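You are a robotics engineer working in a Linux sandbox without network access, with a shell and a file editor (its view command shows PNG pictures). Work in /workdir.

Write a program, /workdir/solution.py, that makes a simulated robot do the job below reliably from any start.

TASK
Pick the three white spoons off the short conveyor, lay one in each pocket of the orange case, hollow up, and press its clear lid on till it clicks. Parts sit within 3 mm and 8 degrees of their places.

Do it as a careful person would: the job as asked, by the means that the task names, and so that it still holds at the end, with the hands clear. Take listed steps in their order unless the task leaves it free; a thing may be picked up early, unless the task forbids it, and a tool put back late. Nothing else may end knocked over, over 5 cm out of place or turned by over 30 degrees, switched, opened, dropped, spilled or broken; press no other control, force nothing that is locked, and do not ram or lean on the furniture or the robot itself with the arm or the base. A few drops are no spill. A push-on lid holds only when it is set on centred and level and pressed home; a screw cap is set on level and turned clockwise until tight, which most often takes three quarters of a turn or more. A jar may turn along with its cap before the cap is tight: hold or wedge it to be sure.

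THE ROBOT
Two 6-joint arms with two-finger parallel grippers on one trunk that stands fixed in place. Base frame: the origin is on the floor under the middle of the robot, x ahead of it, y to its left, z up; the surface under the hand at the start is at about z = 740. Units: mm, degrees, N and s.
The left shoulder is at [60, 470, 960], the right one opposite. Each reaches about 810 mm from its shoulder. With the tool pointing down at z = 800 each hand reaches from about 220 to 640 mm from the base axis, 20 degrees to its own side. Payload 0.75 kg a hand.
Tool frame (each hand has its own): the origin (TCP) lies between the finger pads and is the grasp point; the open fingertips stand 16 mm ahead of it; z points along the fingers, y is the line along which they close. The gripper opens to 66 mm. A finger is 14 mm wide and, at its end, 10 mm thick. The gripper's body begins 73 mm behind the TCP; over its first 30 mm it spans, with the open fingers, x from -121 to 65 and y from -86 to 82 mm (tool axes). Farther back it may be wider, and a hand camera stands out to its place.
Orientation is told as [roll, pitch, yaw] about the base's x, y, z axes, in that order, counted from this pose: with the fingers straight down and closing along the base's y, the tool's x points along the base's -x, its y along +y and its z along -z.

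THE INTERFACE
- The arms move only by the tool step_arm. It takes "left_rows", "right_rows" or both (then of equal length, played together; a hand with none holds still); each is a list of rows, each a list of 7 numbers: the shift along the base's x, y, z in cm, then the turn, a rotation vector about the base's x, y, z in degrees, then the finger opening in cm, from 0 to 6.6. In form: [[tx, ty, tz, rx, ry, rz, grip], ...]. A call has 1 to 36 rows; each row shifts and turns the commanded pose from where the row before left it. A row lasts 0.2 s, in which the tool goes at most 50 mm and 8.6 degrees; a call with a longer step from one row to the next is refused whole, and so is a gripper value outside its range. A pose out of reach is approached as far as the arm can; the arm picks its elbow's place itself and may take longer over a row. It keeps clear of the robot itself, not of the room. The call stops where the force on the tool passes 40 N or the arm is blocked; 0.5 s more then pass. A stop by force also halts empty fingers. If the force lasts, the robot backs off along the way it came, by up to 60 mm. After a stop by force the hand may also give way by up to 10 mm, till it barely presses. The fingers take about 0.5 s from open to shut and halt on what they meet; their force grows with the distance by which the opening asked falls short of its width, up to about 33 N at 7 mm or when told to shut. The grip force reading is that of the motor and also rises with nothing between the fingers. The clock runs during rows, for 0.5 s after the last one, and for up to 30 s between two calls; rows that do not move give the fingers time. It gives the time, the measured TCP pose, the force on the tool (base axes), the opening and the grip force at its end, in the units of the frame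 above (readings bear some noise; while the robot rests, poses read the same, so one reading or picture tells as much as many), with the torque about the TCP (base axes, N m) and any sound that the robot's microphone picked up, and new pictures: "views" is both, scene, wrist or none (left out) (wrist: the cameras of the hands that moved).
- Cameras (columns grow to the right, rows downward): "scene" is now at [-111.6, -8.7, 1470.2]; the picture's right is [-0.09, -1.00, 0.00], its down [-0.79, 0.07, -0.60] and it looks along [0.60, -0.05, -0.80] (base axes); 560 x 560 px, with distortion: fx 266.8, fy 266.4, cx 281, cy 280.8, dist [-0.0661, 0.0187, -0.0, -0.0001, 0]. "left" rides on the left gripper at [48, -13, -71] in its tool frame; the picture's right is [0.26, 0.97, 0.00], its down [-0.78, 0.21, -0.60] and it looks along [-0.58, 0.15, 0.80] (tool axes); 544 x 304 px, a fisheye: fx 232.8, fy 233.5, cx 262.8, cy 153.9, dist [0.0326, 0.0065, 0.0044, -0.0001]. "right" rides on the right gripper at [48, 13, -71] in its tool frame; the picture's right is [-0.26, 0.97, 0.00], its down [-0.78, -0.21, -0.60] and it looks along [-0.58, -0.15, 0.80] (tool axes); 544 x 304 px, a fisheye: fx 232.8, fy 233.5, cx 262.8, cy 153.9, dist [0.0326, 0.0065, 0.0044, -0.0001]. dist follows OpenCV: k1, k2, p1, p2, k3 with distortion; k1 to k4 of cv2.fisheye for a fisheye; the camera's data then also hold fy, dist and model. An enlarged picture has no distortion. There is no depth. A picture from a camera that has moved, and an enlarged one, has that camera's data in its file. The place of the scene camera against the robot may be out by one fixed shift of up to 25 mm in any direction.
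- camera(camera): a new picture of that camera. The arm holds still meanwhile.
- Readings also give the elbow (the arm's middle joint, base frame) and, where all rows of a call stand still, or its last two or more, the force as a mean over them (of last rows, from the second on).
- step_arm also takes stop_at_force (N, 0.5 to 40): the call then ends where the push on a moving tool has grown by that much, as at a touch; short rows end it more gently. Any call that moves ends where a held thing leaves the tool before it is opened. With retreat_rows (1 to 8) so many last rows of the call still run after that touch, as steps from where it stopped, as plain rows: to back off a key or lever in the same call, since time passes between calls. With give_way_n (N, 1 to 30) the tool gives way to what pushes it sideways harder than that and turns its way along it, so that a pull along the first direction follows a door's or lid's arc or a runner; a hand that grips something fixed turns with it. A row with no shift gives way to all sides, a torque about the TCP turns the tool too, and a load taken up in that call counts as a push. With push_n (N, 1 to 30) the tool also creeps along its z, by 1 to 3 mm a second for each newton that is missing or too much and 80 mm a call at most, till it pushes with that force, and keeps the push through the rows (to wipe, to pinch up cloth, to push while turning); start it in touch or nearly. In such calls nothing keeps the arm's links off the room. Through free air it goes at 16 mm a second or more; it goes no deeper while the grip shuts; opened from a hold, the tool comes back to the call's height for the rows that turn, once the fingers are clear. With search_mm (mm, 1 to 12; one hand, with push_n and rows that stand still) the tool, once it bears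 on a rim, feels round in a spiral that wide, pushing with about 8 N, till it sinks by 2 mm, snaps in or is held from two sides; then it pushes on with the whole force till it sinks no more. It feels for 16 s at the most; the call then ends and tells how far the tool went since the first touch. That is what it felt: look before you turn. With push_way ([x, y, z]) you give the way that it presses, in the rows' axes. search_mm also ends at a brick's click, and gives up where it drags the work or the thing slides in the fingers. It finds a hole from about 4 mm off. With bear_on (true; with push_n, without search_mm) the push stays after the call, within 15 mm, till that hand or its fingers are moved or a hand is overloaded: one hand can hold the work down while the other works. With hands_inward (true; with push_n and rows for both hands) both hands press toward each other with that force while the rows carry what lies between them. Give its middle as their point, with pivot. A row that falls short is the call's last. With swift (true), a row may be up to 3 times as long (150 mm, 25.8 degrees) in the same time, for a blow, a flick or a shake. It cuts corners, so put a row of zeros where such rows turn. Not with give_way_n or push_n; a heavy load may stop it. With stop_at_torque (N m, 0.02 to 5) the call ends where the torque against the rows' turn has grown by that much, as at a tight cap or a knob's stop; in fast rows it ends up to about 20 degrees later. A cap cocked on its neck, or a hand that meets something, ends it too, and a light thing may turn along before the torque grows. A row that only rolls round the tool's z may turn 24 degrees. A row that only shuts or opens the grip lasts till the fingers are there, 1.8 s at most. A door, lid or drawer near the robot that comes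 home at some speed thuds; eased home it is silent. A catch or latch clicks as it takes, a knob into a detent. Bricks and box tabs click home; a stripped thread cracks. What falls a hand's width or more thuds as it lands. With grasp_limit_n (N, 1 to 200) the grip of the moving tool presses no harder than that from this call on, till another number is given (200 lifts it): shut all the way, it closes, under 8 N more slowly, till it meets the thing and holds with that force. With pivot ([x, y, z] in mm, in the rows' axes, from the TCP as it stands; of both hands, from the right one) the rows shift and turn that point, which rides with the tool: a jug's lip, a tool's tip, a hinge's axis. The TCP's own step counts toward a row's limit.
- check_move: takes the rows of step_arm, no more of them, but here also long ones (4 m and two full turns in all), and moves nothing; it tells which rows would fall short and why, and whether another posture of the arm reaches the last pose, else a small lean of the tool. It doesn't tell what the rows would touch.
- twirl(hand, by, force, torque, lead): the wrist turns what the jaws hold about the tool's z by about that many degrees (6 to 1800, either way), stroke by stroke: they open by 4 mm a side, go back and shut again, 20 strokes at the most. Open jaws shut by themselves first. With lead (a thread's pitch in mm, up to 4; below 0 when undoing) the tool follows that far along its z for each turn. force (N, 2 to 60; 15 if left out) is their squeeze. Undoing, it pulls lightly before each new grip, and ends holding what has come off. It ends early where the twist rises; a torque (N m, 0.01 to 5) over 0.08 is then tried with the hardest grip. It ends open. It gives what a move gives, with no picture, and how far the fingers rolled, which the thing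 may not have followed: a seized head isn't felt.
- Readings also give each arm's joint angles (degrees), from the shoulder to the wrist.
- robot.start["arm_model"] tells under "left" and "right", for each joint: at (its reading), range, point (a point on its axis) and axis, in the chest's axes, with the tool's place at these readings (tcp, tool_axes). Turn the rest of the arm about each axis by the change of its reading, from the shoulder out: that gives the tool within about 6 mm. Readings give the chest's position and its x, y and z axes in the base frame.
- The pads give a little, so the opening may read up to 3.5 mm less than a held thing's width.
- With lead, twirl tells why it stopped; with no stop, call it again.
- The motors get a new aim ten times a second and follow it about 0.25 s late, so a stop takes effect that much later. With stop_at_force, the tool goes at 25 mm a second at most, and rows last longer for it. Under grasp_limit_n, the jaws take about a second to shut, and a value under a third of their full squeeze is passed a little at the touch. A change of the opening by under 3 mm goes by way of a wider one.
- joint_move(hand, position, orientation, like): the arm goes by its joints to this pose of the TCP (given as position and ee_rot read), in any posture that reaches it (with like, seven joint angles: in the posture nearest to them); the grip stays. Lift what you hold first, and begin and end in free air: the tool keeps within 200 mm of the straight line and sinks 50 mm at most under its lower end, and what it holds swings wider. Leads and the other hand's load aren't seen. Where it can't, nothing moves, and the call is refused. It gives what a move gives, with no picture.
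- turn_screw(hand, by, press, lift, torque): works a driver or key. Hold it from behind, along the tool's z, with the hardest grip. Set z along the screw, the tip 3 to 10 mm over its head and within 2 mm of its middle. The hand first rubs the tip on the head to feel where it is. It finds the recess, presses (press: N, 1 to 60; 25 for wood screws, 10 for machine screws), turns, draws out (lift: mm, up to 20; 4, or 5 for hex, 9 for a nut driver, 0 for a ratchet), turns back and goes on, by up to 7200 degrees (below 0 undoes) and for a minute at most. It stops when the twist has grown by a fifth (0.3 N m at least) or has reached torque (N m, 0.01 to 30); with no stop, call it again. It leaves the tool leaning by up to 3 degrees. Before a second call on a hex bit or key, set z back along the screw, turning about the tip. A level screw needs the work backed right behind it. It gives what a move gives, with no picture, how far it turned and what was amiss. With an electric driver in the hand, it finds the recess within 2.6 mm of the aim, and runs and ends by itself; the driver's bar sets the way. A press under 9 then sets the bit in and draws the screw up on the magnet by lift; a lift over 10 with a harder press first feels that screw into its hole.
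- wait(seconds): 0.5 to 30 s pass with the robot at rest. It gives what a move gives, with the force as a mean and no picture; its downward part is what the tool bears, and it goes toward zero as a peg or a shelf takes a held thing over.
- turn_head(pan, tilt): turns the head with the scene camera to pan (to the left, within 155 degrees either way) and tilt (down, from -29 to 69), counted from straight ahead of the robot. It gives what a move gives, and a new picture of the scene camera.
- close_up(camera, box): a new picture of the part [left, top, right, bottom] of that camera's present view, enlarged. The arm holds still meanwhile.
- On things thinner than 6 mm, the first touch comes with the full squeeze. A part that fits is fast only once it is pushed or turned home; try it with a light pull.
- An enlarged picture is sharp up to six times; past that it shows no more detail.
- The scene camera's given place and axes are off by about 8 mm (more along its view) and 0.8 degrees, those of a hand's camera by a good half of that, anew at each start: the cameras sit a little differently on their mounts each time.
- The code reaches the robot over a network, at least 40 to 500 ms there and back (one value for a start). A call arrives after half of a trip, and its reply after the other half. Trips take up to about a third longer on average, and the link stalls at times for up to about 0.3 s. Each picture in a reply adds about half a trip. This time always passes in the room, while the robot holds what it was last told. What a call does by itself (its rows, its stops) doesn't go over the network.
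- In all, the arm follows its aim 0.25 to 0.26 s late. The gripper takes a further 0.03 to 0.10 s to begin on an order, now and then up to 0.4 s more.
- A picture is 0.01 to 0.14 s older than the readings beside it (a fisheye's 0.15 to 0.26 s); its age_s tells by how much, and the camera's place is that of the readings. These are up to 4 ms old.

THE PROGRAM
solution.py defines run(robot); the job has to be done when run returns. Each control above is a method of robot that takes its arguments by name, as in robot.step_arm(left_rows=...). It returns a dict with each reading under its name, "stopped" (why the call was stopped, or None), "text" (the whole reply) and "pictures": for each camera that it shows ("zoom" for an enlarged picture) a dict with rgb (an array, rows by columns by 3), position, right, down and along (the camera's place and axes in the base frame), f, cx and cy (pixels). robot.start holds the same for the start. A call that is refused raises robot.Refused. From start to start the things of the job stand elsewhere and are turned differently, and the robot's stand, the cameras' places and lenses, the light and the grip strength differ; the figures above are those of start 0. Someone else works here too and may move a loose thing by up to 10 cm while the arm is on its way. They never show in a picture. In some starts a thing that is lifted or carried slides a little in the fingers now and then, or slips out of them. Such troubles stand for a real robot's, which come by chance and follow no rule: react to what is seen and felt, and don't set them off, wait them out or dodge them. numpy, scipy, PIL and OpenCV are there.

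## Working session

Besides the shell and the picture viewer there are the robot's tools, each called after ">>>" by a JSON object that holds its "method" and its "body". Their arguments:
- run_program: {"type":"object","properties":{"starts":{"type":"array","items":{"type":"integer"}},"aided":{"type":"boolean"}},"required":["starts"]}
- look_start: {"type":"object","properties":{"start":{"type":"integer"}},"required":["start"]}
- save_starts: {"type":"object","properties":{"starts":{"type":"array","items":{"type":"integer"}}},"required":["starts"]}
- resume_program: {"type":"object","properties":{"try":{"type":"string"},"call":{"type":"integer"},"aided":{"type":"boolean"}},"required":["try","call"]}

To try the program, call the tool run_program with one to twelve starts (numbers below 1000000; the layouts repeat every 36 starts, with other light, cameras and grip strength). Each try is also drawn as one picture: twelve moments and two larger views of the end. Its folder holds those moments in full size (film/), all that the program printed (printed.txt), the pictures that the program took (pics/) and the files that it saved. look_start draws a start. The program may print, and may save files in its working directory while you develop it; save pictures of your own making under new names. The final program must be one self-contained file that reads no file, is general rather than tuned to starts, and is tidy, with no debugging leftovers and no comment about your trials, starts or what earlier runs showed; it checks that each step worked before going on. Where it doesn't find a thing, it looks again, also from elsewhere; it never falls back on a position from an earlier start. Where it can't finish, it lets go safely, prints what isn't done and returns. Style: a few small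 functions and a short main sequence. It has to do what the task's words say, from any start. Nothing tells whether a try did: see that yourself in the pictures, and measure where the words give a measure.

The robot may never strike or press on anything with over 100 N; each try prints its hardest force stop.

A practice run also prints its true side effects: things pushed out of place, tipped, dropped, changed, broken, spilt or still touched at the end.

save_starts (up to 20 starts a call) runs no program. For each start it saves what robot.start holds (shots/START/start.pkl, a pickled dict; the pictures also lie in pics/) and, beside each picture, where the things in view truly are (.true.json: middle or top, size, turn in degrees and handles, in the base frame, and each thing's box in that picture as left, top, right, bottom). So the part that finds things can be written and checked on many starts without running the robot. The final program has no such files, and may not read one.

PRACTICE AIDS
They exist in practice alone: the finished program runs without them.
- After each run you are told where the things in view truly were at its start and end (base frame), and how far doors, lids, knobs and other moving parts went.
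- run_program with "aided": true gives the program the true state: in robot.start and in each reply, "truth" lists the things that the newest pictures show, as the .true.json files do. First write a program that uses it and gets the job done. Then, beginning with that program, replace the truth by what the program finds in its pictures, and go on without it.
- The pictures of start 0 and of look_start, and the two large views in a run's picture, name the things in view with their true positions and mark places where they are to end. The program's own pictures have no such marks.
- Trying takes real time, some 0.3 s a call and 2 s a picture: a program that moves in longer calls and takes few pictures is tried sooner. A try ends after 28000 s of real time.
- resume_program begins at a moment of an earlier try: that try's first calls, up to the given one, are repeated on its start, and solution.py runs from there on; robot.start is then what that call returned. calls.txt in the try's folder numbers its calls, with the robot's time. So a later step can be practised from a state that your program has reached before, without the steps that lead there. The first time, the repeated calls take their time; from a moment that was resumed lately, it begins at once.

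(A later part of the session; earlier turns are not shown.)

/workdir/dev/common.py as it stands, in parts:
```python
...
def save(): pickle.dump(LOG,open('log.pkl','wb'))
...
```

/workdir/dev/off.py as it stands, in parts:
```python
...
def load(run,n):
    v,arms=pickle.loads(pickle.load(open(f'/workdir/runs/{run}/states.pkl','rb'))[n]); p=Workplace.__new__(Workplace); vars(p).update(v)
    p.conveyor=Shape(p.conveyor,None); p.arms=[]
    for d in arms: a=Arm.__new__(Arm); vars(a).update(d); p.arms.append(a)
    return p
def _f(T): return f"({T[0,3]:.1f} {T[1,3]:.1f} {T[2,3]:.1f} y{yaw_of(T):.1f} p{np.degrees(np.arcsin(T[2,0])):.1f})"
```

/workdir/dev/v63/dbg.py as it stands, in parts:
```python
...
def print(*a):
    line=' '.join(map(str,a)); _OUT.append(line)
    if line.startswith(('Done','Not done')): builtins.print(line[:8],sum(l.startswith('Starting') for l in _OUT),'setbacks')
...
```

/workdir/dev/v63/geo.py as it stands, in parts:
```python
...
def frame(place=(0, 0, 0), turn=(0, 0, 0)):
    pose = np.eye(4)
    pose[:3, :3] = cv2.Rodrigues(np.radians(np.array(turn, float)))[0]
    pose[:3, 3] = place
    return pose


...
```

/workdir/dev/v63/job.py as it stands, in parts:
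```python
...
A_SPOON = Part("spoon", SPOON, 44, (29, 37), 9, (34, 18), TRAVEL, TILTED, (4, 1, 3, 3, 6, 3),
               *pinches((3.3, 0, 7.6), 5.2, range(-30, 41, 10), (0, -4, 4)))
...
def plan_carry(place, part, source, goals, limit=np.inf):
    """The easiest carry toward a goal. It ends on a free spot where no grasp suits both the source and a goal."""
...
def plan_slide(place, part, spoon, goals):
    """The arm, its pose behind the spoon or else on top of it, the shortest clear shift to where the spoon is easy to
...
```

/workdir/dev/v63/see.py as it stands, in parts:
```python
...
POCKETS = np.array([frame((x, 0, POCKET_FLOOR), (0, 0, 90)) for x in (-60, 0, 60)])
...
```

```bash
cd /workdir; sed -n 800,1130p solution.py
```

```text
        raise Setback("no hand reaches the thing that has to be slid")
    return np.unravel_index(costs.argmin(), costs.shape)


def plan_slide(place, part, spoon, goals):
    """The arm, its pose behind the spoon or else on top of it, the shortest clear shift to where the spoon is easy to
    pinch, and the force to press on it with."""
    outline, slides = apply(spoon, np.concatenate(SPOON.solids) * (1.1, 1.2, 0)), []
    for bearing, length in product(range(0, 360, 15), range(25, 101, 15)):
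        middle = frame(spoon[:3, 3], (0, 0, bearing))
        shift = middle[:3, 0] * length
        slides.append((middle @ frame((apply(inv(middle), outline)[:, 0].min() - 10, 0, 0)), shift, 0))
        slides += [(frame(spoon[:3, :3] @ top) @ middle, shift, DRAG_FORCE) for top in SPOON_TOP]
    starts, shifts, forces = map(np.array, zip(*slides))
    moves, ground = np.array([frame(shift) for shift in shifts]), place.relief(spoon)
    swept = ground(outline + (np.linspace(.1, 1, 10)[:, None, None] * shifts)[:, :, None])
    onward = routes(place, part, goals, ground)[1].min(1, keepdims=True) / 2
    onward = (onward + effort(place, part, moves @ spoon, ground)).min((0, 2))
    costs = 20 * (abs(swept - spoon[2, 3]) > 3).mean((0, 2)) + np.minimum(norm(shifts, axis=1) / 60 + onward, 10)
    costs += (forces > 0) * (2 + abs(inv(spoon) @ starts)[:, :2, 3] @ (.03, .2))
    rakes = effort(place, A_RAKE, starts, ground) + effort(place, A_RAKE, moves @ starts, ground)
    arm, k, rake = easiest(rakes + costs[:, None])
    tool = inv(spoon) @ starts[k] @ A_RAKE.grasps[rake]
    return place.arms[arm], tool, shifts[k] * (1 + 8 / norm(shifts[k])), forces[k]


# ---------------------------------------------------------------- handling

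def spot(picture, shape, expected, doubt):
    """The thing's pose, if it lies near where it is expected."""
    seen = locate(picture, shape, expected[:3, 3], 30, doubt, yaw_of(expected) + np.arange(-20, 21, 10), .42)
    if seen is None:
        raise Setback("a thing is no longer where it was")
    return lying(seen, seen[2, 3])


def confirm(picture, shape, expected, doubt, least=.3):
    """The thing's exact pose, if it lies where it is expected."""
    seen, score = refit(picture, shape, expected, doubt)
    if score < least:
        raise Setback("a thing does not look as expected")
    return seen


def line_up(arm, case):
    """Note how the load sits in the fingers and tell where the case is, from one picture."""
    picture = arm.look()
    held = confirm(picture._replace(pose=arm.mount), arm.load.shape, inv(arm.grasp), arm.load.play, .2)
    arm.grasp = inv(held)
    return confirm(picture.without(arm.load.shape, arm.pose @ held, 8), CASE, case, FLAT, .17)


def lower(arm, tool):
    arm.settle(tool, within=1.1, tries=5)
    if gap(tool, arm.pose)[2] > 4.5:
        arm.move(raised(arm.pose, 35))
        raise Setback("something holds the fingers up")


def pick_up(place, carry):
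    arm, part, pose, grasp = carry[1:5]
    arm.travel(overlook(pose @ grasp), opening=part.opening)
    place.failures.append(pose)
    pose = spot(place.view(arm, pose), part.shape, pose, part.doubt)
    arm.move(raised(pose @ grasp, 20))
    pose = confirm(place.view(arm, pose), part.shape, pose, part.doubt)
    lower(arm, lying(pose, pose[2, 3]) @ grasp)
    if part is AN_UPTURNED:
        arm.follow([arm.pose, arm.pressing(arm.pose, 3.5)])
        arm.grip(0, grasp_limit_n=A_SPOON.squeeze)
    arm.grip(0, grasp_limit_n=part.squeeze)
    arm.load, arm.grasp, arm.taken_from = part, grasp, arm.pose @ inv(grasp)
    if not part.widths[0] < arm.width < part.widths[1]:
        let_go(arm)
        raise Setback(f"the fingers missed the {part.name}")
    place.failures.pop()
    if part is THE_LID and place.overhang(pose) > -15:
        arm.taken_from = frame((-20 - place.overhang(pose), 0, 0)) @ arm.taken_from
        arm.move(raised(arm.pose, 4))
        arm.move(raised(arm.taken_from @ grasp, 4), stride=6)


def let_go(arm):
    opening, arm.load = arm.load.opening, None
    arm.grip(opening)
    arm.move(raised(arm.pose, 35))


def bring(place, arm, tool):
    """Carry the load to above the tool pose, no higher than the things on the way need."""
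    poses = arm.swing(*(hovering(pose, arm.load.carry_height) for pose in (arm.pose, tool)))
    points = apply(poses, np.r_[apply(inv(arm.grasp), box(*arm.load.footprint, 0, 8)), HAND, HAND * (1, -1, 1)])
    ground = place.relief()(points + [[[[0, 0, 0]]], [[[22, 0, 0]]]]).max(0)
    spare = (points[..., 2] - np.maximum(ground, TABLE + 24)).min(1) - 24
    poses[:, 2, 3] -= np.maximum(minimum_filter1d(spare, 3), 0)
    arm.move(hovering(arm.pose, poses[0, 2, 3]))
    arm.follow([arm.pose, *poses[1:], hovering(tool, poses[-1, 2, 3])])


def set_down(place, arm, pose):
    bring(place, arm, tool := pose @ arm.grasp)
    try:
        arm.move(raised(tool, 16))
        arm.move(raised(tool, 2.5), stride=4)
    finally:
        let_go(arm)


def put_back(place):
    """Return to where it was taken from whatever a hand still holds."""
    for arm in place.arms:
        if arm.load:
            arm.grip(0)
        if arm.load and arm.width > 3:
            set_down(place, arm, arm.taken_from)
        arm.load = None


def is_seated(picture, pocket, within):
    """Whether a spoon lies down in the pocket, near its middle."""
    pose, score = refit(picture, SPOON, pocket, TILTED)
    miss = gap(np.eye(4), inv(pocket) @ pose)
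    return score > .3 and norm(miss[:2]) < within and (abs(miss[2:]) < (2.5, 5, 3.8, 5)).all()


def check_pockets(place):
    """Look closely at the pockets, since a falling thing may have pushed a spoon off its place."""
    arm = place.arms[int(place.case[1, 3] < 0)]
    arm.travel(viewpoints(arm, place.case[:3, 3], place.relief(), 1)[0], opening=66)
    picture = place.view(arm, place.case)
    arm.park()
    pockets = confirm(picture, CASE, place.case, FLAT) @ POCKETS
    place.filled, place.checked = {k for k in place.filled if is_seated(picture, pockets[k], 2.4)}, True
    return len(place.filled) == 3


def lay_in(place, arm, pocket):
    """Lay the held spoon in a pocket and check that it has gone down into it."""
    bring(place, arm, raised(place.case @ pocket @ arm.grasp, 45))
    case = line_up(arm, place.case)
    arm.move(raised(case @ pocket @ arm.grasp, 25))
    case = line_up(arm, case)
    goal = frame((-.3, 0, 0)) @ case @ pocket @ frame((.35, 0, 0)) @ arm.grasp
    arm.settle(raised(goal, 11), within=(.8, .8, 1.8, .7, .7, .8))
    tips = apply(inv(case @ pocket) @ goal, np.concatenate(fingers(A_SPOON.opening).solids))[:, 2].min()
    arm.settle(raised(goal, np.clip(3 - tips, 2.5, 5)), within=(1.2, 1.2, 2, 2, 2, 2), tries=3)
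    let_go(arm)
    picture = arm.look()
    if not is_seated(picture, confirm(picture, CASE, case, FLAT) @ pocket, 2.2 if place.setbacks else 1.85):
        raise Setback("the spoon has not gone down into its pocket")


def hook_on(arm, case, tool, corner):
    """Lower one corner of the lid past the case's corner, draw the lid against it, and level it."""
    def at(offset, height, tilt):
        return case @ frame((*offset * corner, height), np.array([-3.2 * corner[1], 1.6 * corner[0], 0]) * tilt) @ tool

    arm.settle(at(3.5, 15, 1), within=(1, 1, 1.8, .7, .7, .6))
    arm.lead = np.zeros(6)
    arm.settle(at(3.5, 7, 1), within=1.5, tries=3)
    for goal in (at(-3, 6.5, 1), at(-4, 6.5, 1), at(-5, -1, 0)):
        arm.move(goal, stride=2)


def press(arm):
    """Press harder and harder until the lid clicks, then relax; tell whether it clicked."""
    start = arm.pose
    aims = [start, *(arm.pressing(start, force) for force in range(9, 25, 3))]
    for step in zip(aims, aims[1:]):
        arm.follow(step)
        if clicked := "snap" in str(arm.reply.get("heard")):
            break
    arm.relax()
    return clicked


def press_on(place, arm, seat):
    """Set the held lid on the case, by one corner after another until it sinks onto its seat, and press it home."""
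    case, planned = place.case, arm.grasp
    bring(place, arm, case @ seat @ planned)
    for corner in np.array([(1, 1), (-1, -1), (-1, 1), (1, -1)]) * np.sign(case[0, 1]):
        arm.travel(overlook(case @ seat @ arm.grasp, THE_LID.carry_height), THE_LID.carry_height)
        case = line_up(arm, case)
        arm.move(raised(case @ seat @ arm.grasp, 62))
        case = line_up(arm, case)
        if distance(arm.grasp, planned) > 6:
            raise Setback("the lid has slid in the fingers")
        hook_on(arm, case, seat @ arm.grasp, corner)
        if gap(case @ seat @ arm.grasp, arm.pose)[2] < 5.5 and press(arm):
            return let_go(arm)
    raise Setback("the lid does not click")


def rake(arm, tool, shift, force):
    """Lower the fingertips behind an edge, or press them on a top with a force, and draw them along."""
    arm.move(raised(tool, 15))
    lower(arm, tool)
    aims = [frame(shift * part) @ arm.pressing(tool, force) for part in np.linspace(0, 1, int(norm(shift) / 3) + 2)]
    arm.follow([arm.pose, *aims])
    arm.follow([aims[-1], frame(shift * -4 / norm(shift) + (0, 0, 20)) @ arm.pose])


def draw_case_out(place, room):
    """Slide the case away from the conveyor's rail: by its channel, or else by friction on the top of a block."""
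    end, side = np.sign(place.case[0, :2])
    holds = [((30 * end, 1.4, POCKET_FLOOR), 0, 0)]
    holds += [((x * end, y * side, INSERT_TOP - 2), DRAG_FORCE, 2 + abs(x - 10) / 40)
              for x, y in product((-85, -30, 30, 85), (-28, -36))]
    points, forces, costs = map(np.array, zip(*holds))
    holds = np.array([frame(point, (0, 0, 90)) for point in points])
    arm, k, grasp = easiest(effort(place, A_RAKE, place.case @ holds, place.relief()) + costs[:, None])
    arm, tool = place.arms[arm], holds[k] @ A_RAKE.grasps[grasp]
    arm.travel(overlook(place.case @ tool), opening=0)
    case = confirm(place.view(arm, place.case), CASE, place.case, FLAT)
    length = min(14 + (place.overhang(case) + room + 4) / 1.3, 45 if forces[k] else 80)
    rake(arm, case @ tool, case[:3, 1] * -side * length, forces[k])


def slide_spoon(place, part, spoon, goals):
    """Slide a spoon that is hard to pinch to a better place; if it lies behind the case, make room first."""
    x, y, z = gap(place.case, spoon)[:3]
    if x > 0 and abs(y) < 115 and z < 8 and place.overhang(place.case) > -50:
        return draw_case_out(place, 70)
    place.failures.append(spoon)
    arm, tool, shift, force = plan_slide(place, part, spoon, goals)
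    arm.travel(overlook(spoon @ tool), opening=A_RAKE.opening)
    with suppress(Setback):
        spoon = spot(place.view(arm, spoon), part.shape, spoon, TILTED)
    rake(arm, spoon @ tool, shift, force)


def turn_over(place, spoon):
    """Take a spoon that lies hollow down by its stub, stand it on its tip and let it tip on to its back;
    or take it by its rim to where that can be done."""
    on_its_tip = frame((34, 0, 0), (0, 0, 180)) @ turned(y=100) @ frame((-34, 0, 0))
    goals, tries = free_spots(place, AN_UPTURNED, place.relief()) @ on_its_tip, place.failures_at(spoon) % 4
    allowed = np.where(AN_UPTURNED.grasps[:, 0, 3] > 0, tries < 3, tries < 2 and not place.on_case(spoon))
    carry = plan_carry(place, AN_UPTURNED, spoon, goals, 9 * allowed)
    if np.isinf(carry.cost):
        return slide_spoon(place, AN_UPTURNED, spoon, goals)
    pick_up(place, carry)
    place.failures.append(spoon)
    set_down(place, carry.arm, carry.stop)


def open_pockets(place, spoon):
    """The pockets that no spoon but this one lies in or on."""
    others = [pose for pose in place.spoons if pose is not spoon]
    return [k for k, pocket in enumerate(place.case @ POCKETS)
            if k not in place.filled and all(distance(pocket, other) > 42 for other in others)]


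def fill_a_pocket(place):
    """Lay a loose spoon in an empty pocket, first one that lies astray on the case; or bring one nearer to it."""
    choices = []
    for spoon in place.astray() or place.spoons:
        if empty := open_pockets(place, spoon):
            limit = 9 if place.astray() else (1.8, 9, 0)[place.failures_at(spoon) % 3]
            choices.append((plan_carry(place, A_SPOON, spoon, place.case @ POCKETS[empty], limit), empty))
    if not choices:
        raise Setback("no pocket is free")
    carry, empty = min(choices, key=lambda choice: (choice[0].cost, place.failures_at(choice[0].source)))
    if np.isinf(carry.cost):
        return slide_spoon(place, A_SPOON, carry.source, place.case @ POCKETS[empty])
    pick_up(place, carry)
    if carry.goal is None:
        return set_down(place, carry.arm, carry.stop)
    lay_in(place, carry.arm, POCKETS[empty[carry.goal]])
    place.filled.add(empty[carry.goal])


def move_lid(place):
    """Press the lid on, or bring it nearer to the case; if it lies loose on the case, lay it aside."""
    goals = free_spots(place, THE_LID, place.relief(place.lid)) if place.covered() else place.case @ SEATS
    carry = plan_carry(place, THE_LID, place.lid, goals)
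    if np.isinf(carry.cost):
        raise Setback("no hand can carry the lid")
    pick_up(place, carry)
    if carry.goal is None or place.covered():
        return set_down(place, carry.arm, carry.stop)
    press_on(place, carry.arm, SEATS[carry.goal])
    place.closed = True


# ---------------------------------------------------------------- the job

def advance(place):
    """Look at the table and take the next step; tell whether the job is done."""
    put_back(place)
    if not place.calibrated:
        calibrate(place)
    place.survey()
    if place.lacks_something():
        place.search()
    if place.lacks_something():
        raise Setback("the case, the lid or a white spoon is not to be seen")
    if place.closed and norm(gap(place.case, place.lid)[:2]) < 8:
        return True
    place.closed = False
    if place.covered():
        move_lid(place)
    elif place.upturned:
        turn_over(place, place.upturned[0])
    elif place.overhang(place.case) > -RAIL_GAP and not place.astray():
        draw_case_out(place, RAIL_GAP)
    elif len(place.filled) < 3:
        fill_a_pocket(place)
    elif place.checked or check_pockets(place):
        move_lid(place)
    return False


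def run(robot):
    place = Workplace(robot)
    for _ in range(50):
        try:
            if advance(place):
                print("Done: the three white spoons are in the case and its lid has clicked on.")
                return
            place.setbacks = 0
        except (Setback, robot.Refused) as setback:
            print("Starting the step again:", setback)
            place.setbacks, place.checked = place.setbacks + 1, False
            if place.setbacks == 10:
                break
    with suppress(Setback, robot.Refused):
        put_back(place)
        for arm in place.arms:
            arm.park()
    print(f"Not done: {len(place.filled)} of 3 spoons are in their pockets, and the lid is not pressed on.")
```

```bash
cd /workdir; cat dev/jj.py dev/j.py dev/off.py dev/res.py dev/dbg.py; ls runs | tail -30; ls /tmp/*.txt 2>/dev/null | tail -20
```

```text
"""jj.py FILE: lines 'start cx cy cyaw  (sx sy sz syaw)x3  lx ly lz lyaw'"""
import sys,numpy as np
for l in open(sys.argv[1]):
    v=list(map(float,l.split())); n,c=int(v[0]),np.array(v[1:4]); a=np.radians(c[2]); R=np.array([[np.cos(a),np.sin(a)],[-np.sin(a),np.cos(a)]]); o=''; worst=0
    for k in range(3):
        s=v[4+4*k:8+4*k]; e=R@(s[:2]-c[:2]); e[0]-=60*round(e[0]/60); d=np.linalg.norm([*e,s[2]-758]); worst=max(worst,d); o+=f' [{e[0]:+.1f} {e[1]:+.1f} z{s[2]:.0f} {(s[3]-c[2]-90+180)%360-180:+.0f}°]'
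    s=v[16:]; print(n,o,'lid',R@(s[:2]-c[:2]),s[2],(s[3]-c[2]+90)%180-90,f'worst {worst:.1f}')
"""judge from the last truth: j.py RUNPREFIX"""
import pickle,sys,glob,numpy as np,re
for d in sorted(glob.glob(f'/workdir/runs/{sys.argv[1]}*')):
    L=pickle.load(open(d+'/log.pkl','rb')); tr=next((r['truth'] for k,kw,r in L[::-1] if r.get('truth')),None); t0=L[0][2].get('truth')
    o=''
    if tr:
        c=[t for t in tr if t['name']=='spoon case'][0]; a=np.radians(c['yaw']); R=np.array([[np.cos(a),np.sin(a)],[-np.sin(a),np.cos(a)]]); c0=[t for t in t0 if t['name']=='spoon case'][0]
        for t in tr:
            if t['name']=='long spoon':
                e=R@np.subtract(t['centre'],c['centre'])[:2]; k=round(e[0]/60); o+=f" [{e[0]-60*k:+.1f} {e[1]:+.1f} z{t['centre'][2]:.0f} y{(t['yaw']-c['yaw']-90+180)%360-180:.0f} t{t['tilt']}]"
            if t['name']=='case lid': o+=f" lid z{t['centre'][2]:.0f}"
        o+=f" case moved {np.linalg.norm(np.subtract(c['centre'],c0['centre'])):.0f} {c['yaw']-c0['yaw']:.0f}"
    T=open(d+'/dbg.txt').read().splitlines()
    print(d.split('/')[-1],T[-1][:8],o)
    for i,l in enumerate(T):
        if l.startswith('Starting'): print('     ',l[25:70],'|',T[i-1].strip()[:150])
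        elif l.startswith('  #') and 'snap' not in l: print('     ',l.strip()[:130])
"""offline place from a saved survey"""
import pickle
exec(''.join(open(f'/workdir/dev/{k}.py').read() for k in ['geo','see','arm','world','job']))
np.set_printoptions(suppress=True,precision=1,linewidth=200)
def load(run,n):
    v,arms=pickle.loads(pickle.load(open(f'/workdir/runs/{run}/states.pkl','rb'))[n]); p=Workplace.__new__(Workplace); vars(p).update(v)
    p.conveyor=Shape(p.conveyor,None); p.arms=[]
    for d in arms: a=Arm.__new__(Arm); vars(a).update(d); p.arms.append(a)
    return p
def _f(T): return f"({T[0,3]:.1f} {T[1,3]:.1f} {T[2,3]:.1f} y{yaw_of(T):.1f} p{np.degrees(np.arcsin(T[2,0])):.1f})"
"""res.py RUN N [exp]: solution.py that goes on from survey N of RUN (practice only)"""
import sys,pickle,base64,subprocess,zlib
run_,n=sys.argv[1],int(sys.argv[2]); d=f'/workdir/runs/{run_}'
L=pickle.load(open(d+'/log.pkl','rb')); st=pickle.load(open(d+'/states.pkl','rb'))[n]
head={k:v for k,v in L[1][2]['pictures']['scene'].items() if k!='rgb'}
blob=base64.b64encode(zlib.compress(pickle.dumps((st,head)))).decode()
src=''.join(open(f'/workdir/dev/{k}.py').read() for k in ['geo','see','arm','world','job','dbg']+sys.argv[3:])
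src+=f'''
import base64,zlib
def _init(p,robot):
    st,p.head=pickle.loads(zlib.decompress(base64.b64decode("{blob}"))); v,arms=pickle.loads(st)
    p.checked=False; vars(p).update(v); p.conveyor=Shape(p.conveyor,None); p.rail=Shape(p.conveyor.solids[:1],None)._replace(solids=[p.conveyor.solids[0]*(6/67,1,1)-(61,0,0)]); p.robot=robot; p.arms=[]; p.sightings=[]; r=robot.wait(seconds=.5)
    robot.start={{'pictures':{{k:{{'rgb':np.zeros(s)}} for k,s in (('scene',(560,560)),('left',(304,544)),('right',(304,544)))}}}}
    for d in arms: a=Arm.__new__(Arm); vars(a).update(d); a.robot=robot; a.lead=np.zeros(6); a.load=None; a.read(r); p.arms.append(a)
Workplace.__init__=_init
'''
open('/workdir/solution.py','w').write(src)

import pickle,time as _time,functools,builtins
_OUT=[]
def print(*a):
    line=' '.join(map(str,a)); _OUT.append(line)
    if line.startswith(('Done','Not done')): builtins.print(line[:8],sum(l.startswith('Starting') for l in _OUT),'setbacks')
LOG=[]; np.set_printoptions(suppress=True,precision=1,linewidth=200); TRUTH={}; SHOTS=[]
class Spy:
    def __init__(s,r): s._r=r; s.start=r.start; s.Refused=r.Refused; LOG.append(('start',{},r.start))
    def __getattr__(s,k):
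        f=getattr(s._r,k)
        def g(**kw):
            r=f(**kw); LOG.append((k,kw,r))
            if r.get('stopped') or r.get('heard'): print('  #',len(LOG)-1,r.get('time_s'),(r.get('stopped') or '')[:90],r.get('heard') or '')
            return r
        return g
def _tp(name,near=None):
    ts=[t for t in LOG[-1][2].get('truth',[]) if t['name']==name]
    if not ts: return None
    t=min(ts,key=lambda t:norm(np.subtract(t['centre'],near))) if near is not None else ts[0]
    return t
def _f(T): return f"({T[0,3]:.1f} {T[1,3]:.1f} {T[2,3]:.1f} y{yaw_of(T):.1f} r{np.degrees(np.arcsin(T[2,1])):.1f} p{np.degrees(np.arcsin(T[2,0])):.1f})"
def _t(t): return '' if t is None else f"true {t['centre']} y{t['yaw']} t{t['tilt']}"
def _name(sh): return 'long spoon' if sh is SPOON or sh is UPTURNED else 'case lid' if sh is HANDLE else 'spoon case'
def _wrap(name,after=None,before=None):
    f=globals()[name]
    def g(*a,**k):
        if before: before(*a,**k)
        r=f(*a,**k)
        if after: after(r,*a,**k)
        return r
    globals()[name]=g
_last=[None]; _fits=[]
_wrap('fit',lambda r,*a,**k:(_last.__setitem__(0,r),_fits.append(r)))
def _seen(r,p,sh,ex,*a):
    _last[0]=next((f for f in _fits[::-1] if (f[0][:3,3]==r[:3,3]).all()),_last[0])
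    if KEEP: SHOTS.append((len(LOG)-1,p,sh,r))
    if p.pose[2,3]<500: print(f'    {len(LOG)-1} held {_name(sh)}',gap(ex,r),f'{_last[0][1]:.2f}',_t(_tp(_name(sh),LOG[-1][2]['pictures']['zoom']['position'])))
    else: print(f'    {len(LOG)-1} {_name(sh)}',_f(r),'d',gap(ex,r)[[0,1,2,5]],f'{_last[0][1]:.2f}',_t(_tp(_name(sh),r[:3,3])))
KEEP=False
def _watch(name):
    f=globals()[name]
    def g(p,sh,ex,*a):
        try: r=f(p,sh,ex,*a)
        except Setback:
            print(f'    {len(LOG)-1} FAILED',name,_name(sh),'expected',_f(ex),'last',_f(_fits[-1][0]),f'{_fits[-1][1]:.2f}',_t(_tp(_name(sh),ex[:3,3])))
            if KEEP: SHOTS.append((len(LOG)-1,p,sh,_fits[-1][0]))
            raise
        _seen(r,p,sh,ex); return r
    globals()[name]=g
_watch('spot'); _watch('confirm')
def _now(): return next(r['time_s'] for _,_,r in LOG[::-1] if 'time_s' in r)
_sv=Workplace.survey
_STATES={}
def _survey(s):
    _sv(s); _STATES[len(LOG)-1]=pickle.dumps(({k:(v if k not in('conveyor','rail') else v.solids) for k,v in vars(s).items() if k not in('robot','arms','head','sightings')},[{k:v for k,v in vars(a).items() if k not in('robot','reply','load')} for a in s.arms]))
    _sv2(s)
def _sv2(s):
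    pass; print('survey',len(LOG)-1,_now(),'case',s.case is not None and _f(s.case),'lid',s.lid is not None and _f(s.lid),[tuple(T[:3,3].round().astype(int).tolist())+(round(yaw_of(T)),) for T in s.spoons],s.filled,*[_t(_tp('long spoon',T[:3,3])) for T in s.spoons if s.on_case(T)],*['UPTURNED '+_f(T) for T in s.upturned],'tilts',sorted({(tuple(t['centre']),t['tilt']) for x in LOG[-3:] for t in x[2].get('truth',[]) if t['name']=='long spoon' and t['tilt']}))
Workplace.survey=_survey
_wrap('pick_up',None,lambda place,r:print(f"plan {len(LOG)-1} {r.part.name} {r.arm.name} cost {r.cost:.1f} from {_f(r.source)} lean {np.degrees(np.arcsin(r.grasp[2,0])):.0f} roll {np.degrees(np.arcsin(r.grasp[2,1])):.0f} to {_f(r.stop)} {r.goal}"))
_wrap('rake',lambda r,arm,tool,shift,force:print('    slid',len(LOG)-1,arm.name,_f(tool),shift,force))
_wrap('calibrate',lambda r,place:print('calibrated',len(LOG)-1,[a.offsets for a in place.arms],[gap(a.given_mount,a.mount) for a in place.arms]))
_wrap('pick_up',lambda r,place,c:print('    gripped',len(LOG)-1,c.arm.width,c.arm.reply[c.arm.name+'_gripper_force']))
_wrap('is_seated',lambda r,p,g,*a:(lambda b:print('    seated',len(LOG)-1,r,gap(np.eye(4),inv(g)@b[0]),f'{b[1]:.2f}',round(distance(p.pose,g)),_tseat(g)))(best_of(_fits[-2:])))
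def _tseat(g):
    c,s=_tp('spoon case'),_tp('long spoon',g[:3,3])
    if c and s:
        C=frame(c['centre'],(0,0,c['yaw'])); return min((gap(np.eye(4),inv(C@P)@frame(s['centre'],(0,0,s['yaw'])))[[0,1,5]] for P in POCKETS),key=lambda e:norm(e[:2])),s['centre'][2],s['tilt']
_stl=Arm.settle
def _settle0(a,g,*b,**k):
    n=len(LOG); _stl(a,g,*b,**k); print('      settle',len(LOG)-1,len(LOG)-n,gap(g,a.pose),a.reply[a.name+'_ft_force'])
Arm.settle=_settle0
def _rel():
    c,l=_tp('spoon case'),_tp('case lid')
    if c and l: return _t(c)+' lid '+str(np.subtract(l['centre'],c['centre']))+f" {(l['yaw']-c['yaw']+90)%180-90} t{l['tilt']}"
_wrap('hook_on',lambda r,arm,case,tool,corner:print('    hooked',len(LOG)-1,corner,gap(case@tool,arm.pose),arm.reply[arm.name+'_ft_force'],_rel()))
_wrap('press',lambda r,arm:print('    pressed',len(LOG)-1,r,[(LOG[-k][2][arm.name+'_ft_force']) for k in(3,2)],arm.reply[arm.name+'_ft_force'],_rel()))
_run=run
def run(robot):
    robot=Spy(robot)
    try: _run(robot)
    finally:
        if not KEEP: pickle.dump(LOG,open('log.pkl','wb')); pickle.dump(_STATES,open('states.pkl','wb')); open('dbg.txt','w').write('\n'.join(_OUT)+'\n')
056_start79
056_start81
056_start86
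056_start88
056_start98
057_start104
058_start144
058_start145
058_start146
058_start147
058_start148
058_start149
058_start150
058_start151
058_start152
058_start153
059_start148
060_start148
061_start148
062_start100
063_start154
063_start155
063_start156
063_start157
063_start158
063_start159
063_start160
063_start161
063_start162
063_start163
/tmp/a.txt
/tmp/b.txt
/tmp/ps_021_start37.txt
/tmp/ps_022_start38.txt
/tmp/ps_022_start39.txt
/tmp/r58.txt
/tmp/r63.txt
```

```bash
cd /workdir; python3 dev/jj.py /tmp/r58.txt; python3 dev/jj.py /tmp/r63.txt; ls runs/063_start159 runs/063_start159/film runs/063_start159/pics | head -120; cat runs/063_start159/printed.txt; python3 dev/j.py 05 2>&1 | grep -v '^    ' | head -60
```

```text
144  [+0.4 +1.4 z758 -4°] [+0.9 -0.8 z758 -1°] [+0.3 +1.0 z758 +0°] lid [0. 0.] 771.0 1.0 worst 1.5
145  [-0.1 +0.5 z758 -1°] [-1.4 +1.2 z758 +0°] [+0.0 +0.0 z758 +0°] lid [0. 0.] 771.0 0.0 worst 1.8
146  [+0.8 +2.9 z758 -1°] [+0.9 +1.1 z758 +1°] [+1.1 +0.2 z758 +0°] lid [0. 0.] 771.0 -1.0 worst 3.0
147  [+1.0 -0.1 z758 +0°] [-0.1 +2.0 z758 +1°] [-1.0 +0.1 z758 +0°] lid [0. 0.] 771.0 0.0 worst 2.0
148  [-0.1 +2.9 z758 +0°] [-0.2 +5.0 z759 +1°] [-0.1 +4.1 z758 +1°] lid [0. 0.] 771.0 0.0 worst 5.1
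149  [-0.6 +0.7 z758 +0°] [-0.2 -1.0 z758 +0°] [-2.2 +0.9 z758 +1°] lid [0. 0.] 771.0 0.0 worst 2.4
150  [+0.1 +2.5 z758 +0°] [-0.9 -1.3 z758 +0°] [-0.7 +1.2 z758 +0°] lid [0. 0.] 771.0 0.0 worst 2.5
151  [+0.0 +1.0 z758 +0°] [-1.0 +1.0 z758 +1°] [-1.0 -1.0 z758 +0°] lid [0. 0.] 771.0 0.0 worst 1.4
152  [+0.5 -0.6 z758 -2°] [-0.1 +1.0 z758 +0°] [-0.4 -0.4 z758 +0°] lid [0. 0.] 771.0 0.0 worst 1.0
153  [-0.7 -0.5 z758 +0°] [-1.0 -0.2 z758 +0°] [-0.3 +0.3 z758 +0°] lid [0. 0.] 771.0 0.0 worst 1.0
154  [+0.4 +0.7 z758 +0°] [-1.3 +0.4 z758 -1°] [-1.0 +0.1 z758 -1°] lid [0. 0.] 771.0 0.0 worst 1.4
155  [-0.3 +0.3 z758 +0°] [-1.0 +0.1 z758 +0°] [+1.3 -0.4 z758 +0°] lid [0. 0.] 771.0 0.0 worst 1.4
156  [+0.7 +0.8 z758 +0°] [-1.9 -0.6 z758 +0°] [-0.1 +0.5 z758 +1°] lid [0. 0.] 771.0 0.0 worst 2.0
157  [+1.3 +0.2 z758 -1°] [+0.9 +0.3 z758 +0°] [+1.2 +0.7 z758 +0°] lid [0. 0.] 771.0 -1.0 worst 1.4
158  [-0.4 -0.4 z758 +0°] [+0.4 +0.4 z758 +1°] [-1.0 +0.2 z758 +0°] lid [0. 0.] 771.0 0.0 worst 1.0
159  [+1.0 +2.0 z758 +1°] [+0.0 +0.0 z758 +1°] [+1.0 +3.0 z758 +1°] lid [0. 0.] 771.0 0.0 worst 3.2
160  [-0.0 +1.0 z758 +0°] [-1.0 +2.0 z758 +0°] [-1.0 +1.0 z758 +0°] lid [0. 0.] 771.0 0.0 worst 2.2
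161  [+0.0 +1.1 z758 +0°] [+0.1 +0.9 z758 +0°] [-1.0 +0.0 z758 +3°] lid [0. 0.] 771.0 0.0 worst 1.1
163  [+0.8 +0.3 z758 +0°] [-1.0 +0.2 z758 -1°] [-0.8 -0.3 z758 +0°] lid [0. 0.] 771.0 0.0 worst 1.0
runs/063_start159:
calls.txt
film
film.png
pics
printed.txt
solution.py

runs/063_start159/film:
00_0s.png
01_17s.png
02_45s.png
03_67s.png
04_96s.png
05_147s.png
06_174s.png
07_233s.png
08_297s.png
09_363s.png
10_441s.png
11_506s.png

runs/063_start159/pics:
000_left.json
000_left.png
000_right.json
000_right.png
000_scene.json
000_scene.png
001_scene.json
001_scene.png
003_zoom.json
003_zoom.png
006_zoom.json
006_zoom.png
010_zoom.json
010_zoom.png
012_zoom.json
012_zoom.png
015_zoom.json
015_zoom.png
016_zoom.json
016_zoom.png
020_zoom.json
020_zoom.png
023_zoom.json
023_zoom.png
026_zoom.json
026_zoom.png
029_zoom.json
029_zoom.png
031_zoom.json
031_zoom.png
037_zoom.json
037_zoom.png
040_zoom.json
040_zoom.png
042_zoom.json
042_zoom.png
045_zoom.json
045_zoom.png
047_zoom.json
047_zoom.png
050_zoom.json
050_zoom.png
051_zoom.json
051_zoom.png
052_zoom.json
052_zoom.png
053_zoom.json
053_zoom.png
054_zoom.json
054_zoom.png
059_zoom.json
059_zoom.png
061_zoom.json
061_zoom.png
068_zoom.json
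068_zoom.png
071_zoom.json
071_zoom.png
079_zoom.json
079_zoom.png
084_zoom.json
084_zoom.png
085_zoom.json
085_zoom.png
086_zoom.json
086_zoom.png
089_zoom.json
089_zoom.png
091_zoom.json
091_zoom.png
098_zoom.json
098_zoom.png
100_zoom.json
100_zoom.png
109_zoom.json
109_zoom.png
114_zoom.json
114_zoom.png
115_zoom.json
115_zoom.png
116_zoom.json
116_zoom.png
120_zoom.json
120_zoom.png
122_zoom.json
122_zoom.png
136_zoom.json
136_zoom.png
137_zoom.json
137_zoom.png
138_zoom.json
138_zoom.png
142_zoom.json
142_zoom.png
144_zoom.json
144_zoom.png
149_zoom.json
Done: the three white spoons are in the case and its lid has clicked on.
050_start106 Done: th  [-10.6 +207.8 z814 y-41 t0] [+16.1 +282.4 z744 y-95 t0] [+28.0 +174.7 z814 y-59 t0] lid z757 case moved 0 0
051_start99 Done: th  [-18.8 +149.8 z814 y164 t0] [-2.5 +185.0 z814 y-121 t0] [-0.8 -372.8 z50 y87 t0] lid z757 case moved 0 0
052_start99 survey 4  [-18.8 +149.8 z814 y164 t0] [-2.5 +185.0 z814 y-121 t0] [+1.3 -21.2 z744 y-169 t0] lid z757 case moved 0 0
053_start99 Not done  [-18.8 +149.8 z814 y164 t0] [-2.5 +185.0 z814 y-121 t0] [-6.0 +139.9 z814 y-67 t0] lid z757 case moved 0 0
054_start99 Done: th  [+27.5 +187.3 z814 y13 t180] [-2.5 +185.0 z814 y-121 t0] [-6.0 +139.9 z814 y-67 t0] lid z757 case moved 0 0
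055_start99 Done: th  [-18.8 +149.8 z814 y164 t0] [-11.3 -10.9 z744 y6 t180] [-4.0 +138.8 z814 y-60 t0] lid z757 case moved 0 0
056_start104 Done: th  [+2.4 -0.2 z758 y-1 t0] [-1.2 -0.7 z758 y0 t0] [-3.4 +0.5 z758 y3 t0] lid z771 case moved 62 0
056_start50 Done: th  [+0.8 +1.4 z758 y0 t0] [+0.6 +0.4 z758 y0 t0] [+0.0 +0.0 z758 y0 t0] lid z771 case moved 23 -8
056_start61 Done: th  [-1.0 +1.1 z758 y0 t0] [-2.1 -0.2 z758 y2 t0] [+0.0 +0.0 z758 y0 t0] lid z771 case moved 7 0
056_start65 Done: th  [+0.5 +0.7 z758 y0 t0] [+0.0 +0.0 z758 y0 t0] [+0.7 +1.9 z758 y0 t0] lid z771 case moved 8 0
056_start72 Done: th  [-0.6 +0.7 z758 y0 t0] [+0.2 +1.0 z758 y0 t0] [-1.2 +0.7 z758 y0 t0] lid z771 case moved 106 -14
056_start79 Done: th  [-1.0 +1.0 z758 y0 t0] [-1.0 -0.0 z758 y0 t0] [-2.1 +2.9 z758 y7 t3] lid z771 case moved 33 -11
056_start81 Done: th  [+0.3 +0.7 z758 y-1 t0] [+0.0 +0.0 z758 y0 t0] [-0.3 -0.7 z758 y0 t0] lid z771 case moved 19 6
056_start86 Done: th  [-0.4 +0.6 z758 y0 t0] [+0.9 +1.3 z758 y0 t0] [-0.7 +1.2 z758 y1 t0] lid z771 case moved 64 -8
056_start88 Done: th  [-0.0 +1.0 z758 y0 t0] [+1.0 +2.0 z758 y1 t0] [-0.0 +1.0 z758 y0 t0] lid z771 case moved 7 0
056_start98 Not done  [+0.0 +0.6 z758 y-2 t0] [+3.1 +0.5 z759 y-2 t7] [+18.1 -1.7 z758 y96 t3] lid z757 case moved 11 -3
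057_start104 Not done  [-0.8 +1.8 z758 y0 t0] [+0.0 +0.0 z758 y0 t0] [-0.5 +0.6 z758 y0 t0] lid z827 case moved 1 0
Traceback (most recent call last):
  File "/workdir/dev/j.py", line 4, in <module>
FileNotFoundError: [Errno 2] No such file or directory: '/workdir/runs/058_start144/log.pkl'
```

```bash
cd /workdir; paste <(cat /tmp/r58.txt /tmp/r63.txt | awk '{print $2,$3,$4}') <(python3 dev/jj.py /tmp/r58.txt; python3 dev/jj.py /tmp/r63.txt); grep -h -A0 "hooked" runs/04*/dbg.txt runs/05*/dbg.txt | cut -c1-200 | awk '{print $3,$4,$5}' | cut -c1-12| sort | uniq -c | sort -rn | head; ls -d runs/0[3-6]* | tr '\n' ' '
```

```text
377 110 108	144  [+0.4 +1.4 z758 -4°] [+0.9 -0.8 z758 -1°] [+0.3 +1.0 z758 +0°] lid [0. 0.] 771.0 1.0 worst 1.5
322 59 75	145  [-0.1 +0.5 z758 -1°] [-1.4 +1.2 z758 +0°] [+0.0 +0.0 z758 +0°] lid [0. 0.] 771.0 0.0 worst 1.8
341 132 -93	146  [+0.8 +2.9 z758 -1°] [+0.9 +1.1 z758 +1°] [+1.1 +0.2 z758 +0°] lid [0. 0.] 771.0 -1.0 worst 3.0
382 170 -92	147  [+1.0 -0.1 z758 +0°] [-0.1 +2.0 z758 +1°] [-1.0 +0.1 z758 +0°] lid [0. 0.] 771.0 0.0 worst 2.0
302 69 -92	148  [-0.1 +2.9 z758 +0°] [-0.2 +5.0 z759 +1°] [-0.1 +4.1 z758 +1°] lid [0. 0.] 771.0 0.0 worst 5.1
375 75 102	149  [-0.6 +0.7 z758 +0°] [-0.2 -1.0 z758 +0°] [-2.2 +0.9 z758 +1°] lid [0. 0.] 771.0 0.0 worst 2.4
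332 209 103	150  [+0.1 +2.5 z758 +0°] [-0.9 -1.3 z758 +0°] [-0.7 +1.2 z758 +0°] lid [0. 0.] 771.0 0.0 worst 2.5
355 -80 90	151  [+0.0 +1.0 z758 +0°] [-1.0 +1.0 z758 +1°] [-1.0 -1.0 z758 +0°] lid [0. 0.] 771.0 0.0 worst 1.4
347 117 83	152  [+0.5 -0.6 z758 -2°] [-0.1 +1.0 z758 +0°] [-0.4 -0.4 z758 +0°] lid [0. 0.] 771.0 0.0 worst 1.0
333 353 -99	153  [-0.7 -0.5 z758 +0°] [-1.0 -0.2 z758 +0°] [-0.3 +0.3 z758 +0°] lid [0. 0.] 771.0 0.0 worst 1.0
343 147 96	154  [+0.4 +0.7 z758 +0°] [-1.3 +0.4 z758 -1°] [-1.0 +0.1 z758 -1°] lid [0. 0.] 771.0 0.0 worst 1.4
336 95 -84	155  [-0.3 +0.3 z758 +0°] [-1.0 +0.1 z758 +0°] [+1.3 -0.4 z758 +0°] lid [0. 0.] 771.0 0.0 worst 1.4
335 28 72	156  [+0.7 +0.8 z758 +0°] [-1.9 -0.6 z758 +0°] [-0.1 +0.5 z758 +1°] lid [0. 0.] 771.0 0.0 worst 2.0
381 90 -76	157  [+1.3 +0.2 z758 -1°] [+0.9 +0.3 z758 +0°] [+1.2 +0.7 z758 +0°] lid [0. 0.] 771.0 -1.0 worst 1.4
335 133 -78	158  [-0.4 -0.4 z758 +0°] [+0.4 +0.4 z758 +1°] [-1.0 +0.2 z758 +0°] lid [0. 0.] 771.0 0.0 worst 1.0
334 73 -90	159  [+1.0 +2.0 z758 +1°] [+0.0 +0.0 z758 +1°] [+1.0 +3.0 z758 +1°] lid [0. 0.] 771.0 0.0 worst 3.2
348 86 -91	160  [-0.0 +1.0 z758 +0°] [-1.0 +2.0 z758 +0°] [-1.0 +1.0 z758 +0°] lid [0. 0.] 771.0 0.0 worst 2.2
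372 189 -88	161  [+0.0 +1.1 z758 +0°] [+0.1 +0.9 z758 +0°] [-1.0 +0.0 z758 +3°] lid [0. 0.] 771.0 0.0 worst 1.1
327 92 -78	163  [+0.8 +0.3 z758 +0°] [-1.0 +0.2 z758 -1°] [-0.8 -0.3 z758 +0°] lid [0. 0.] 771.0 0.0 worst 1.0
     25   
      8 [-1. -1.] [-
      4 [1. 1.] [-5.
      4 [1. 1.] [-4.
      4 [1. 1.] [-3.
      4 [1. 1.] [-2.
      1 [1. 1.] [-1.
      1 [1. 1.] [
runs/030_start72 runs/031_start65 runs/031_start77 runs/031_start78 runs/031_start79 runs/031_start80 runs/031_start81 runs/031_start82 runs/031_start83 runs/031_start84 runs/031_start85 runs/031_start86 runs/031_start87 runs/032_start79 runs/032_start81 runs/033_start77 runs/033_start82 runs/034_start77 runs/034_start82 runs/035_start77 runs/036_start77 runs/037_start50 runs/037_start51 runs/037_start55 runs/037_start57 runs/037_start61 runs/037_start72 runs/037_start79 runs/037_start81 runs/038_start79 runs/039_start50 runs/040_start50 runs/041_start50 runs/041_start57 runs/041_start79 runs/041_start84 runs/041_start88 runs/041_start89 runs/041_start90 runs/041_start91 runs/042_start88 runs/043_start92 runs/043_start93 runs/043_start94 runs/043_start95 runs/043_start96 runs/043_start97 runs/044_start100 runs/044_start101 runs/044_start102 runs/044_start103 runs/044_start104 runs/044_start105 runs/044_start106 runs/044_start107 runs/044_start98 runs/044_start99 runs/045_start104 runs/046_start104 runs/047_start104 runs/048_start104 runs/049_start106 runs/050_start106 runs/051_start99 runs/052_start99 runs/053_start99 runs/054_start99 runs/055_start99 runs/056_start104 runs/056_start50 runs/056_start61 runs/056_start65 runs/056_start72 runs/056_start79 runs/056_start81 runs/056_start86 runs/056_start88 runs/056_start98 runs/057_start104 runs/058_start144 runs/058_start145 runs/058_start146 runs/058_start147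 runs/058_start148 runs/058_start149 runs/058_start150 runs/058_start151 runs/058_start152 runs/058_start153 runs/059_start148 runs/060_start148 runs/061_start148 runs/062_start100 runs/063_start154 runs/063_start155 runs/063_start156 runs/063_start157 runs/063_start158 runs/063_start159 runs/063_start160 runs/063_start161 runs/063_start162 runs/063_start163 
```

```bash
cd /workdir; export OMP_NUM_THREADS=1; cat runs/063_start162/printed.txt; tail -20 runs/063_start162/calls.txt | cut -c1-200; grep survey runs/041_start90/dbg.txt | cut -c1-220; ls runs/063_start162/pics | tail -12; cat dev/drop.py dev/x9.py
```

```text
Starting the step again: stopped in row 18 (left hand): the held thing left the tool; the commanded pose is now the measured one
Starting the step again: stopped in row 11 (right hand): the held thing left the tool; the commanded pose is now the measured one
Starting the step again: no hand reaches the thing that has to be slid
Starting the step again: no hand reaches the thing that has to be slid
Starting the step again: no hand reaches the thing that has to be slid
Starting the step again: no hand reaches the thing that has to be slid
Starting the step again: no hand reaches the thing that has to be slid
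Starting the step again: no hand reaches the thing that has to be slid
Starting the step again: no hand reaches the thing that has to be slid
Starting the step again: a thing is no longer where it was
Starting the step again: no hand reaches the thing that has to be slid
Starting the step again: no hand reaches the thing that has to be slid
Not done: 2 of 3 spoons are in their pockets, and the lid is not pressed on.
257 1064.8 s close_up
258 1080.3 s step_arm
259 1082.7 s step_arm
260 1082.8 s close_up
261 1101.5 s step_arm
262 1101.6 s close_up
263 1117.5 s step_arm
264 1120.3 s close_up
265 1120.5 s close_up
266 1123.5 s close_up
267 1145.7 s step_arm
268 1145.8 s close_up
269 1161.0 s step_arm
270 1161.2 s close_up
271 1176.3 s step_arm
272 1178.6 s step_arm
273 1178.8 s close_up
274 1194.7 s step_arm
275 1194.9 s close_up
276 1212.7 s step_arm
survey 42 97.4 case (403.9 25.1 740.1 y-78.8 r0.1 p-0.0) lid (375.3 -221.1 740.0 y88.1 r-0.0 p-0.0) [(554, -127, 810, 149), (540, 143, 810, 172), (544, -39, 810, -68)] set() tilts []
survey 56 153.1 case (397.7 22.3 740.1 y-81.4 r0.1 p0.0) lid (375.3 -221.1 740.0 y88.1 r-0.0 p-0.0) [(554, -127, 810, 149), (540, 143, 810, 172), (544, -39, 810, -68)] set() tilts []
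survey 82 218.4 case (397.6 22.4 740.1 y-81.4 r0.0 p0.0) lid (375.3 -221.1 740.0 y88.1 r-0.0 p-0.0) [(554, -127, 810, 150), (544, -39, 810, -68)] {0} tilts []
survey 102 274.1 case (397.6 22.3 740.1 y-81.4 r0.1 p-0.0) lid (375.2 -221.2 740.0 y88.2 r-0.0 p-0.0) [(528, -169, 810, 134), (544, -39, 810, -69)] {0} tilts []
survey 132 345.6 case (397.6 22.4 740.1 y-81.5 r0.1 p0.0) lid (375.3 -221.1 740.0 y88.0 r-0.0 p-0.0) [(544, -39, 810, -69)] {0, 2} tilts []
survey 144 399.0 case (397.6 22.4 740.1 y-81.5 r0.1 p0.0) lid (375.3 -221.2 740.0 y88.1 r-0.0 p-0.0) [(513, -34, 810, -92)] {0, 2} tilts []
survey 164 452.5 case (397.6 22.3 740.1 y-81.5 r0.1 p0.0) lid (375.3 -221.2 740.0 y88.0 r-0.0 p-0.0) [(507, -171, 810, -96)] {0, 2} tilts []
survey 189 516.0 case (397.6 22.3 740.1 y-81.4 r0.1 p-0.0) lid (375.2 -221.2 740.0 y88.1 r-0.0 p-0.0) [] {0, 1, 2} tilts []
survey 219 587.6 case (392.2 26.3 739.9 y-81.6 r-0.2 p0.0) lid (391.4 27.5 754.9 y-77.4 r-0.2 p0.0) [] {0, 1, 2} tilts []
307_zoom.json
307_zoom.png
308_zoom.json
308_zoom.png
311_zoom.json
311_zoom.png
313_zoom.json
313_zoom.png
316_zoom.json
316_zoom.png
319_zoom.json
319_zoom.png
# practice only: open the fingers somewhere on the way to rehearse the recovery
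_bring=bring; _rng=[None]; _left=[3]
def bring(place,arm,tool):
    if _rng[0] is None: _rng[0]=np.random.default_rng(int(abs(LOG[0][2]['left_position'][0])*100+abs(LOG[0][2]['right_ft_force'][0])*10)+1)
    r=_rng[0]
    if not(_left[0] and arm.load is A_SPOON and arm.pose[2,3]>BELT and tool[2,3]<BELT+15): return _bring(place,arm,tool)
    _left[0]-=1; play=arm.play; n=[0]; x0=place.belt[0,3]-67+r.uniform(-45,25)
    def p(steps,**o):
        n[0]+=1
        if n[0]==1: return play(steps,**o)
        del arm.play
        xs=arm.pose[0,3]+np.cumsum([s[0] for s in steps]); k=int(np.argmax(xs<x0)) if xs.min()<x0 else len(xs)-2
        rows=[[*map(float,s/np.array([10,10,10,1,1,1])),0 if i<k else 4.4] for i,s in enumerate(steps[:k+2])]
        if len(rows)>36: arm.play(steps[:len(rows)-36]); rows=rows[-36:]
        arm.read(arm.robot.step_arm(**{arm.name+'_rows':rows})); arm.opening=44; arm.load=None
        print('    REHEARSED drop',len(LOG)-1,_f(arm.pose),'rail',round(place.belt[0,3]-67)); raise Setback('rehearsal')
    arm.play=p; _bring(place,arm,tool)
def close_case(place):
    print('Done spoons'); raise SystemExit
_adv=advance; _n=[0]
def advance(place):
    _n[0]+=1
    if _n[0]>22: print('Not done: cut'); raise SystemExit
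    return _adv(place)
_run2=run
def run(robot):
    try: _run2(robot)
    except SystemExit: pass


def show(arm):
    r=arm.reply; tr=r.get('truth',[]); c=_tp('spoon case'); C=frame(c['centre'],(0,0,c['yaw']))
    sp=sorted([(inv(C)@frame(t['centre']))[:2,3] for t in tr if t['name']=='long spoon'],key=lambda e:e[0]); l=_tp('case lid')
    builtins.print(len(LOG)-1,r.get('heard') or '',arm.pose[:3,3],'F',r[arm.name+'_ft_force'],'w',r[arm.name+'_gripper_width'],'lead',arm.lead.round(1),'case',c['centre'],c['tilt'],'lid',l['centre'][2],l['tilt'],*[e-(60*round(e[0]/60),0) for e in sp])
_play=Arm.play; ON=[0]
def _p(a,*b,**k):
    _play(a,*b,**k)
    if ON[0]: show(a)
Arm.play=_p
_wrap('hook_on',None,lambda *a:ON.__setitem__(0,1))

import sys
```

```bash
cd /workdir; export OMP_NUM_THREADS=1; cat > dev/w1.py <<'E'
from off import *
import time
p=load('041_start90',132); p.checked=False
print('belt',_f(p.belt),'rail x',p.belt[0,3]-67)
p.case=frame((360,15,740),(0,0,-81)); p.filled={0,2}
for x in (470,475,479,483,487,492,500,510):
  for yaw in (94,-86,45,135,0,180):
    sp=frame((x,89,740),(0,0,yaw)); p.spoons=[sp]; goals=p.case@POCKETS[[1]]
    t=time.time(); c=plan_carry(p,A_SPOON,sp,goals,9).cost
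    try:
        arm,tool,shift,force=plan_slide(p,A_SPOON,sp,goals); T=sp@tool; o=f'{arm.name} at {T[:3,3]} z {T[:3,2].round(2)} shift {shift} {force}'
    except Setback as e: o=str(e)
    print(x,yaw,f'carry {c:.1f}',o,f'{time.time()-t:.1f}s',flush=True)
E
cd dev; python3 w1.py
```

```text
Traceback (most recent call last):
  File "/workdir/dev/w1.py", line 4, in <module>
    print('belt',_f(p.belt),'rail x',p.belt[0,3]-67)
                 ^^
NameError: name '_f' is not defined
```

```bash
cd /workdir; python3 - <<'E'
from PIL import Image
import glob
fs=sorted(glob.glob('runs/063_start162/pics/*_zoom.png'))[-8:]
print(fs)
ims=[Image.open(f).convert('RGB').resize((450,450)) for f in fs]
W=Image.new('RGB',(1800,900))
for i,m in enumerate(ims): W.paste(m,(i%4*450,i//4*450))
W.save('/tmp/m162.png')
E
```

```text
['runs/063_start162/pics/304_zoom.png', 'runs/063_start162/pics/306_zoom.png', 'runs/063_start162/pics/307_zoom.png', 'runs/063_start162/pics/308_zoom.png', 'runs/063_start162/pics/311_zoom.png', 'runs/063_start162/pics/313_zoom.png', 'runs/063_start162/pics/316_zoom.png', 'runs/063_start162/pics/319_zoom.png']
```

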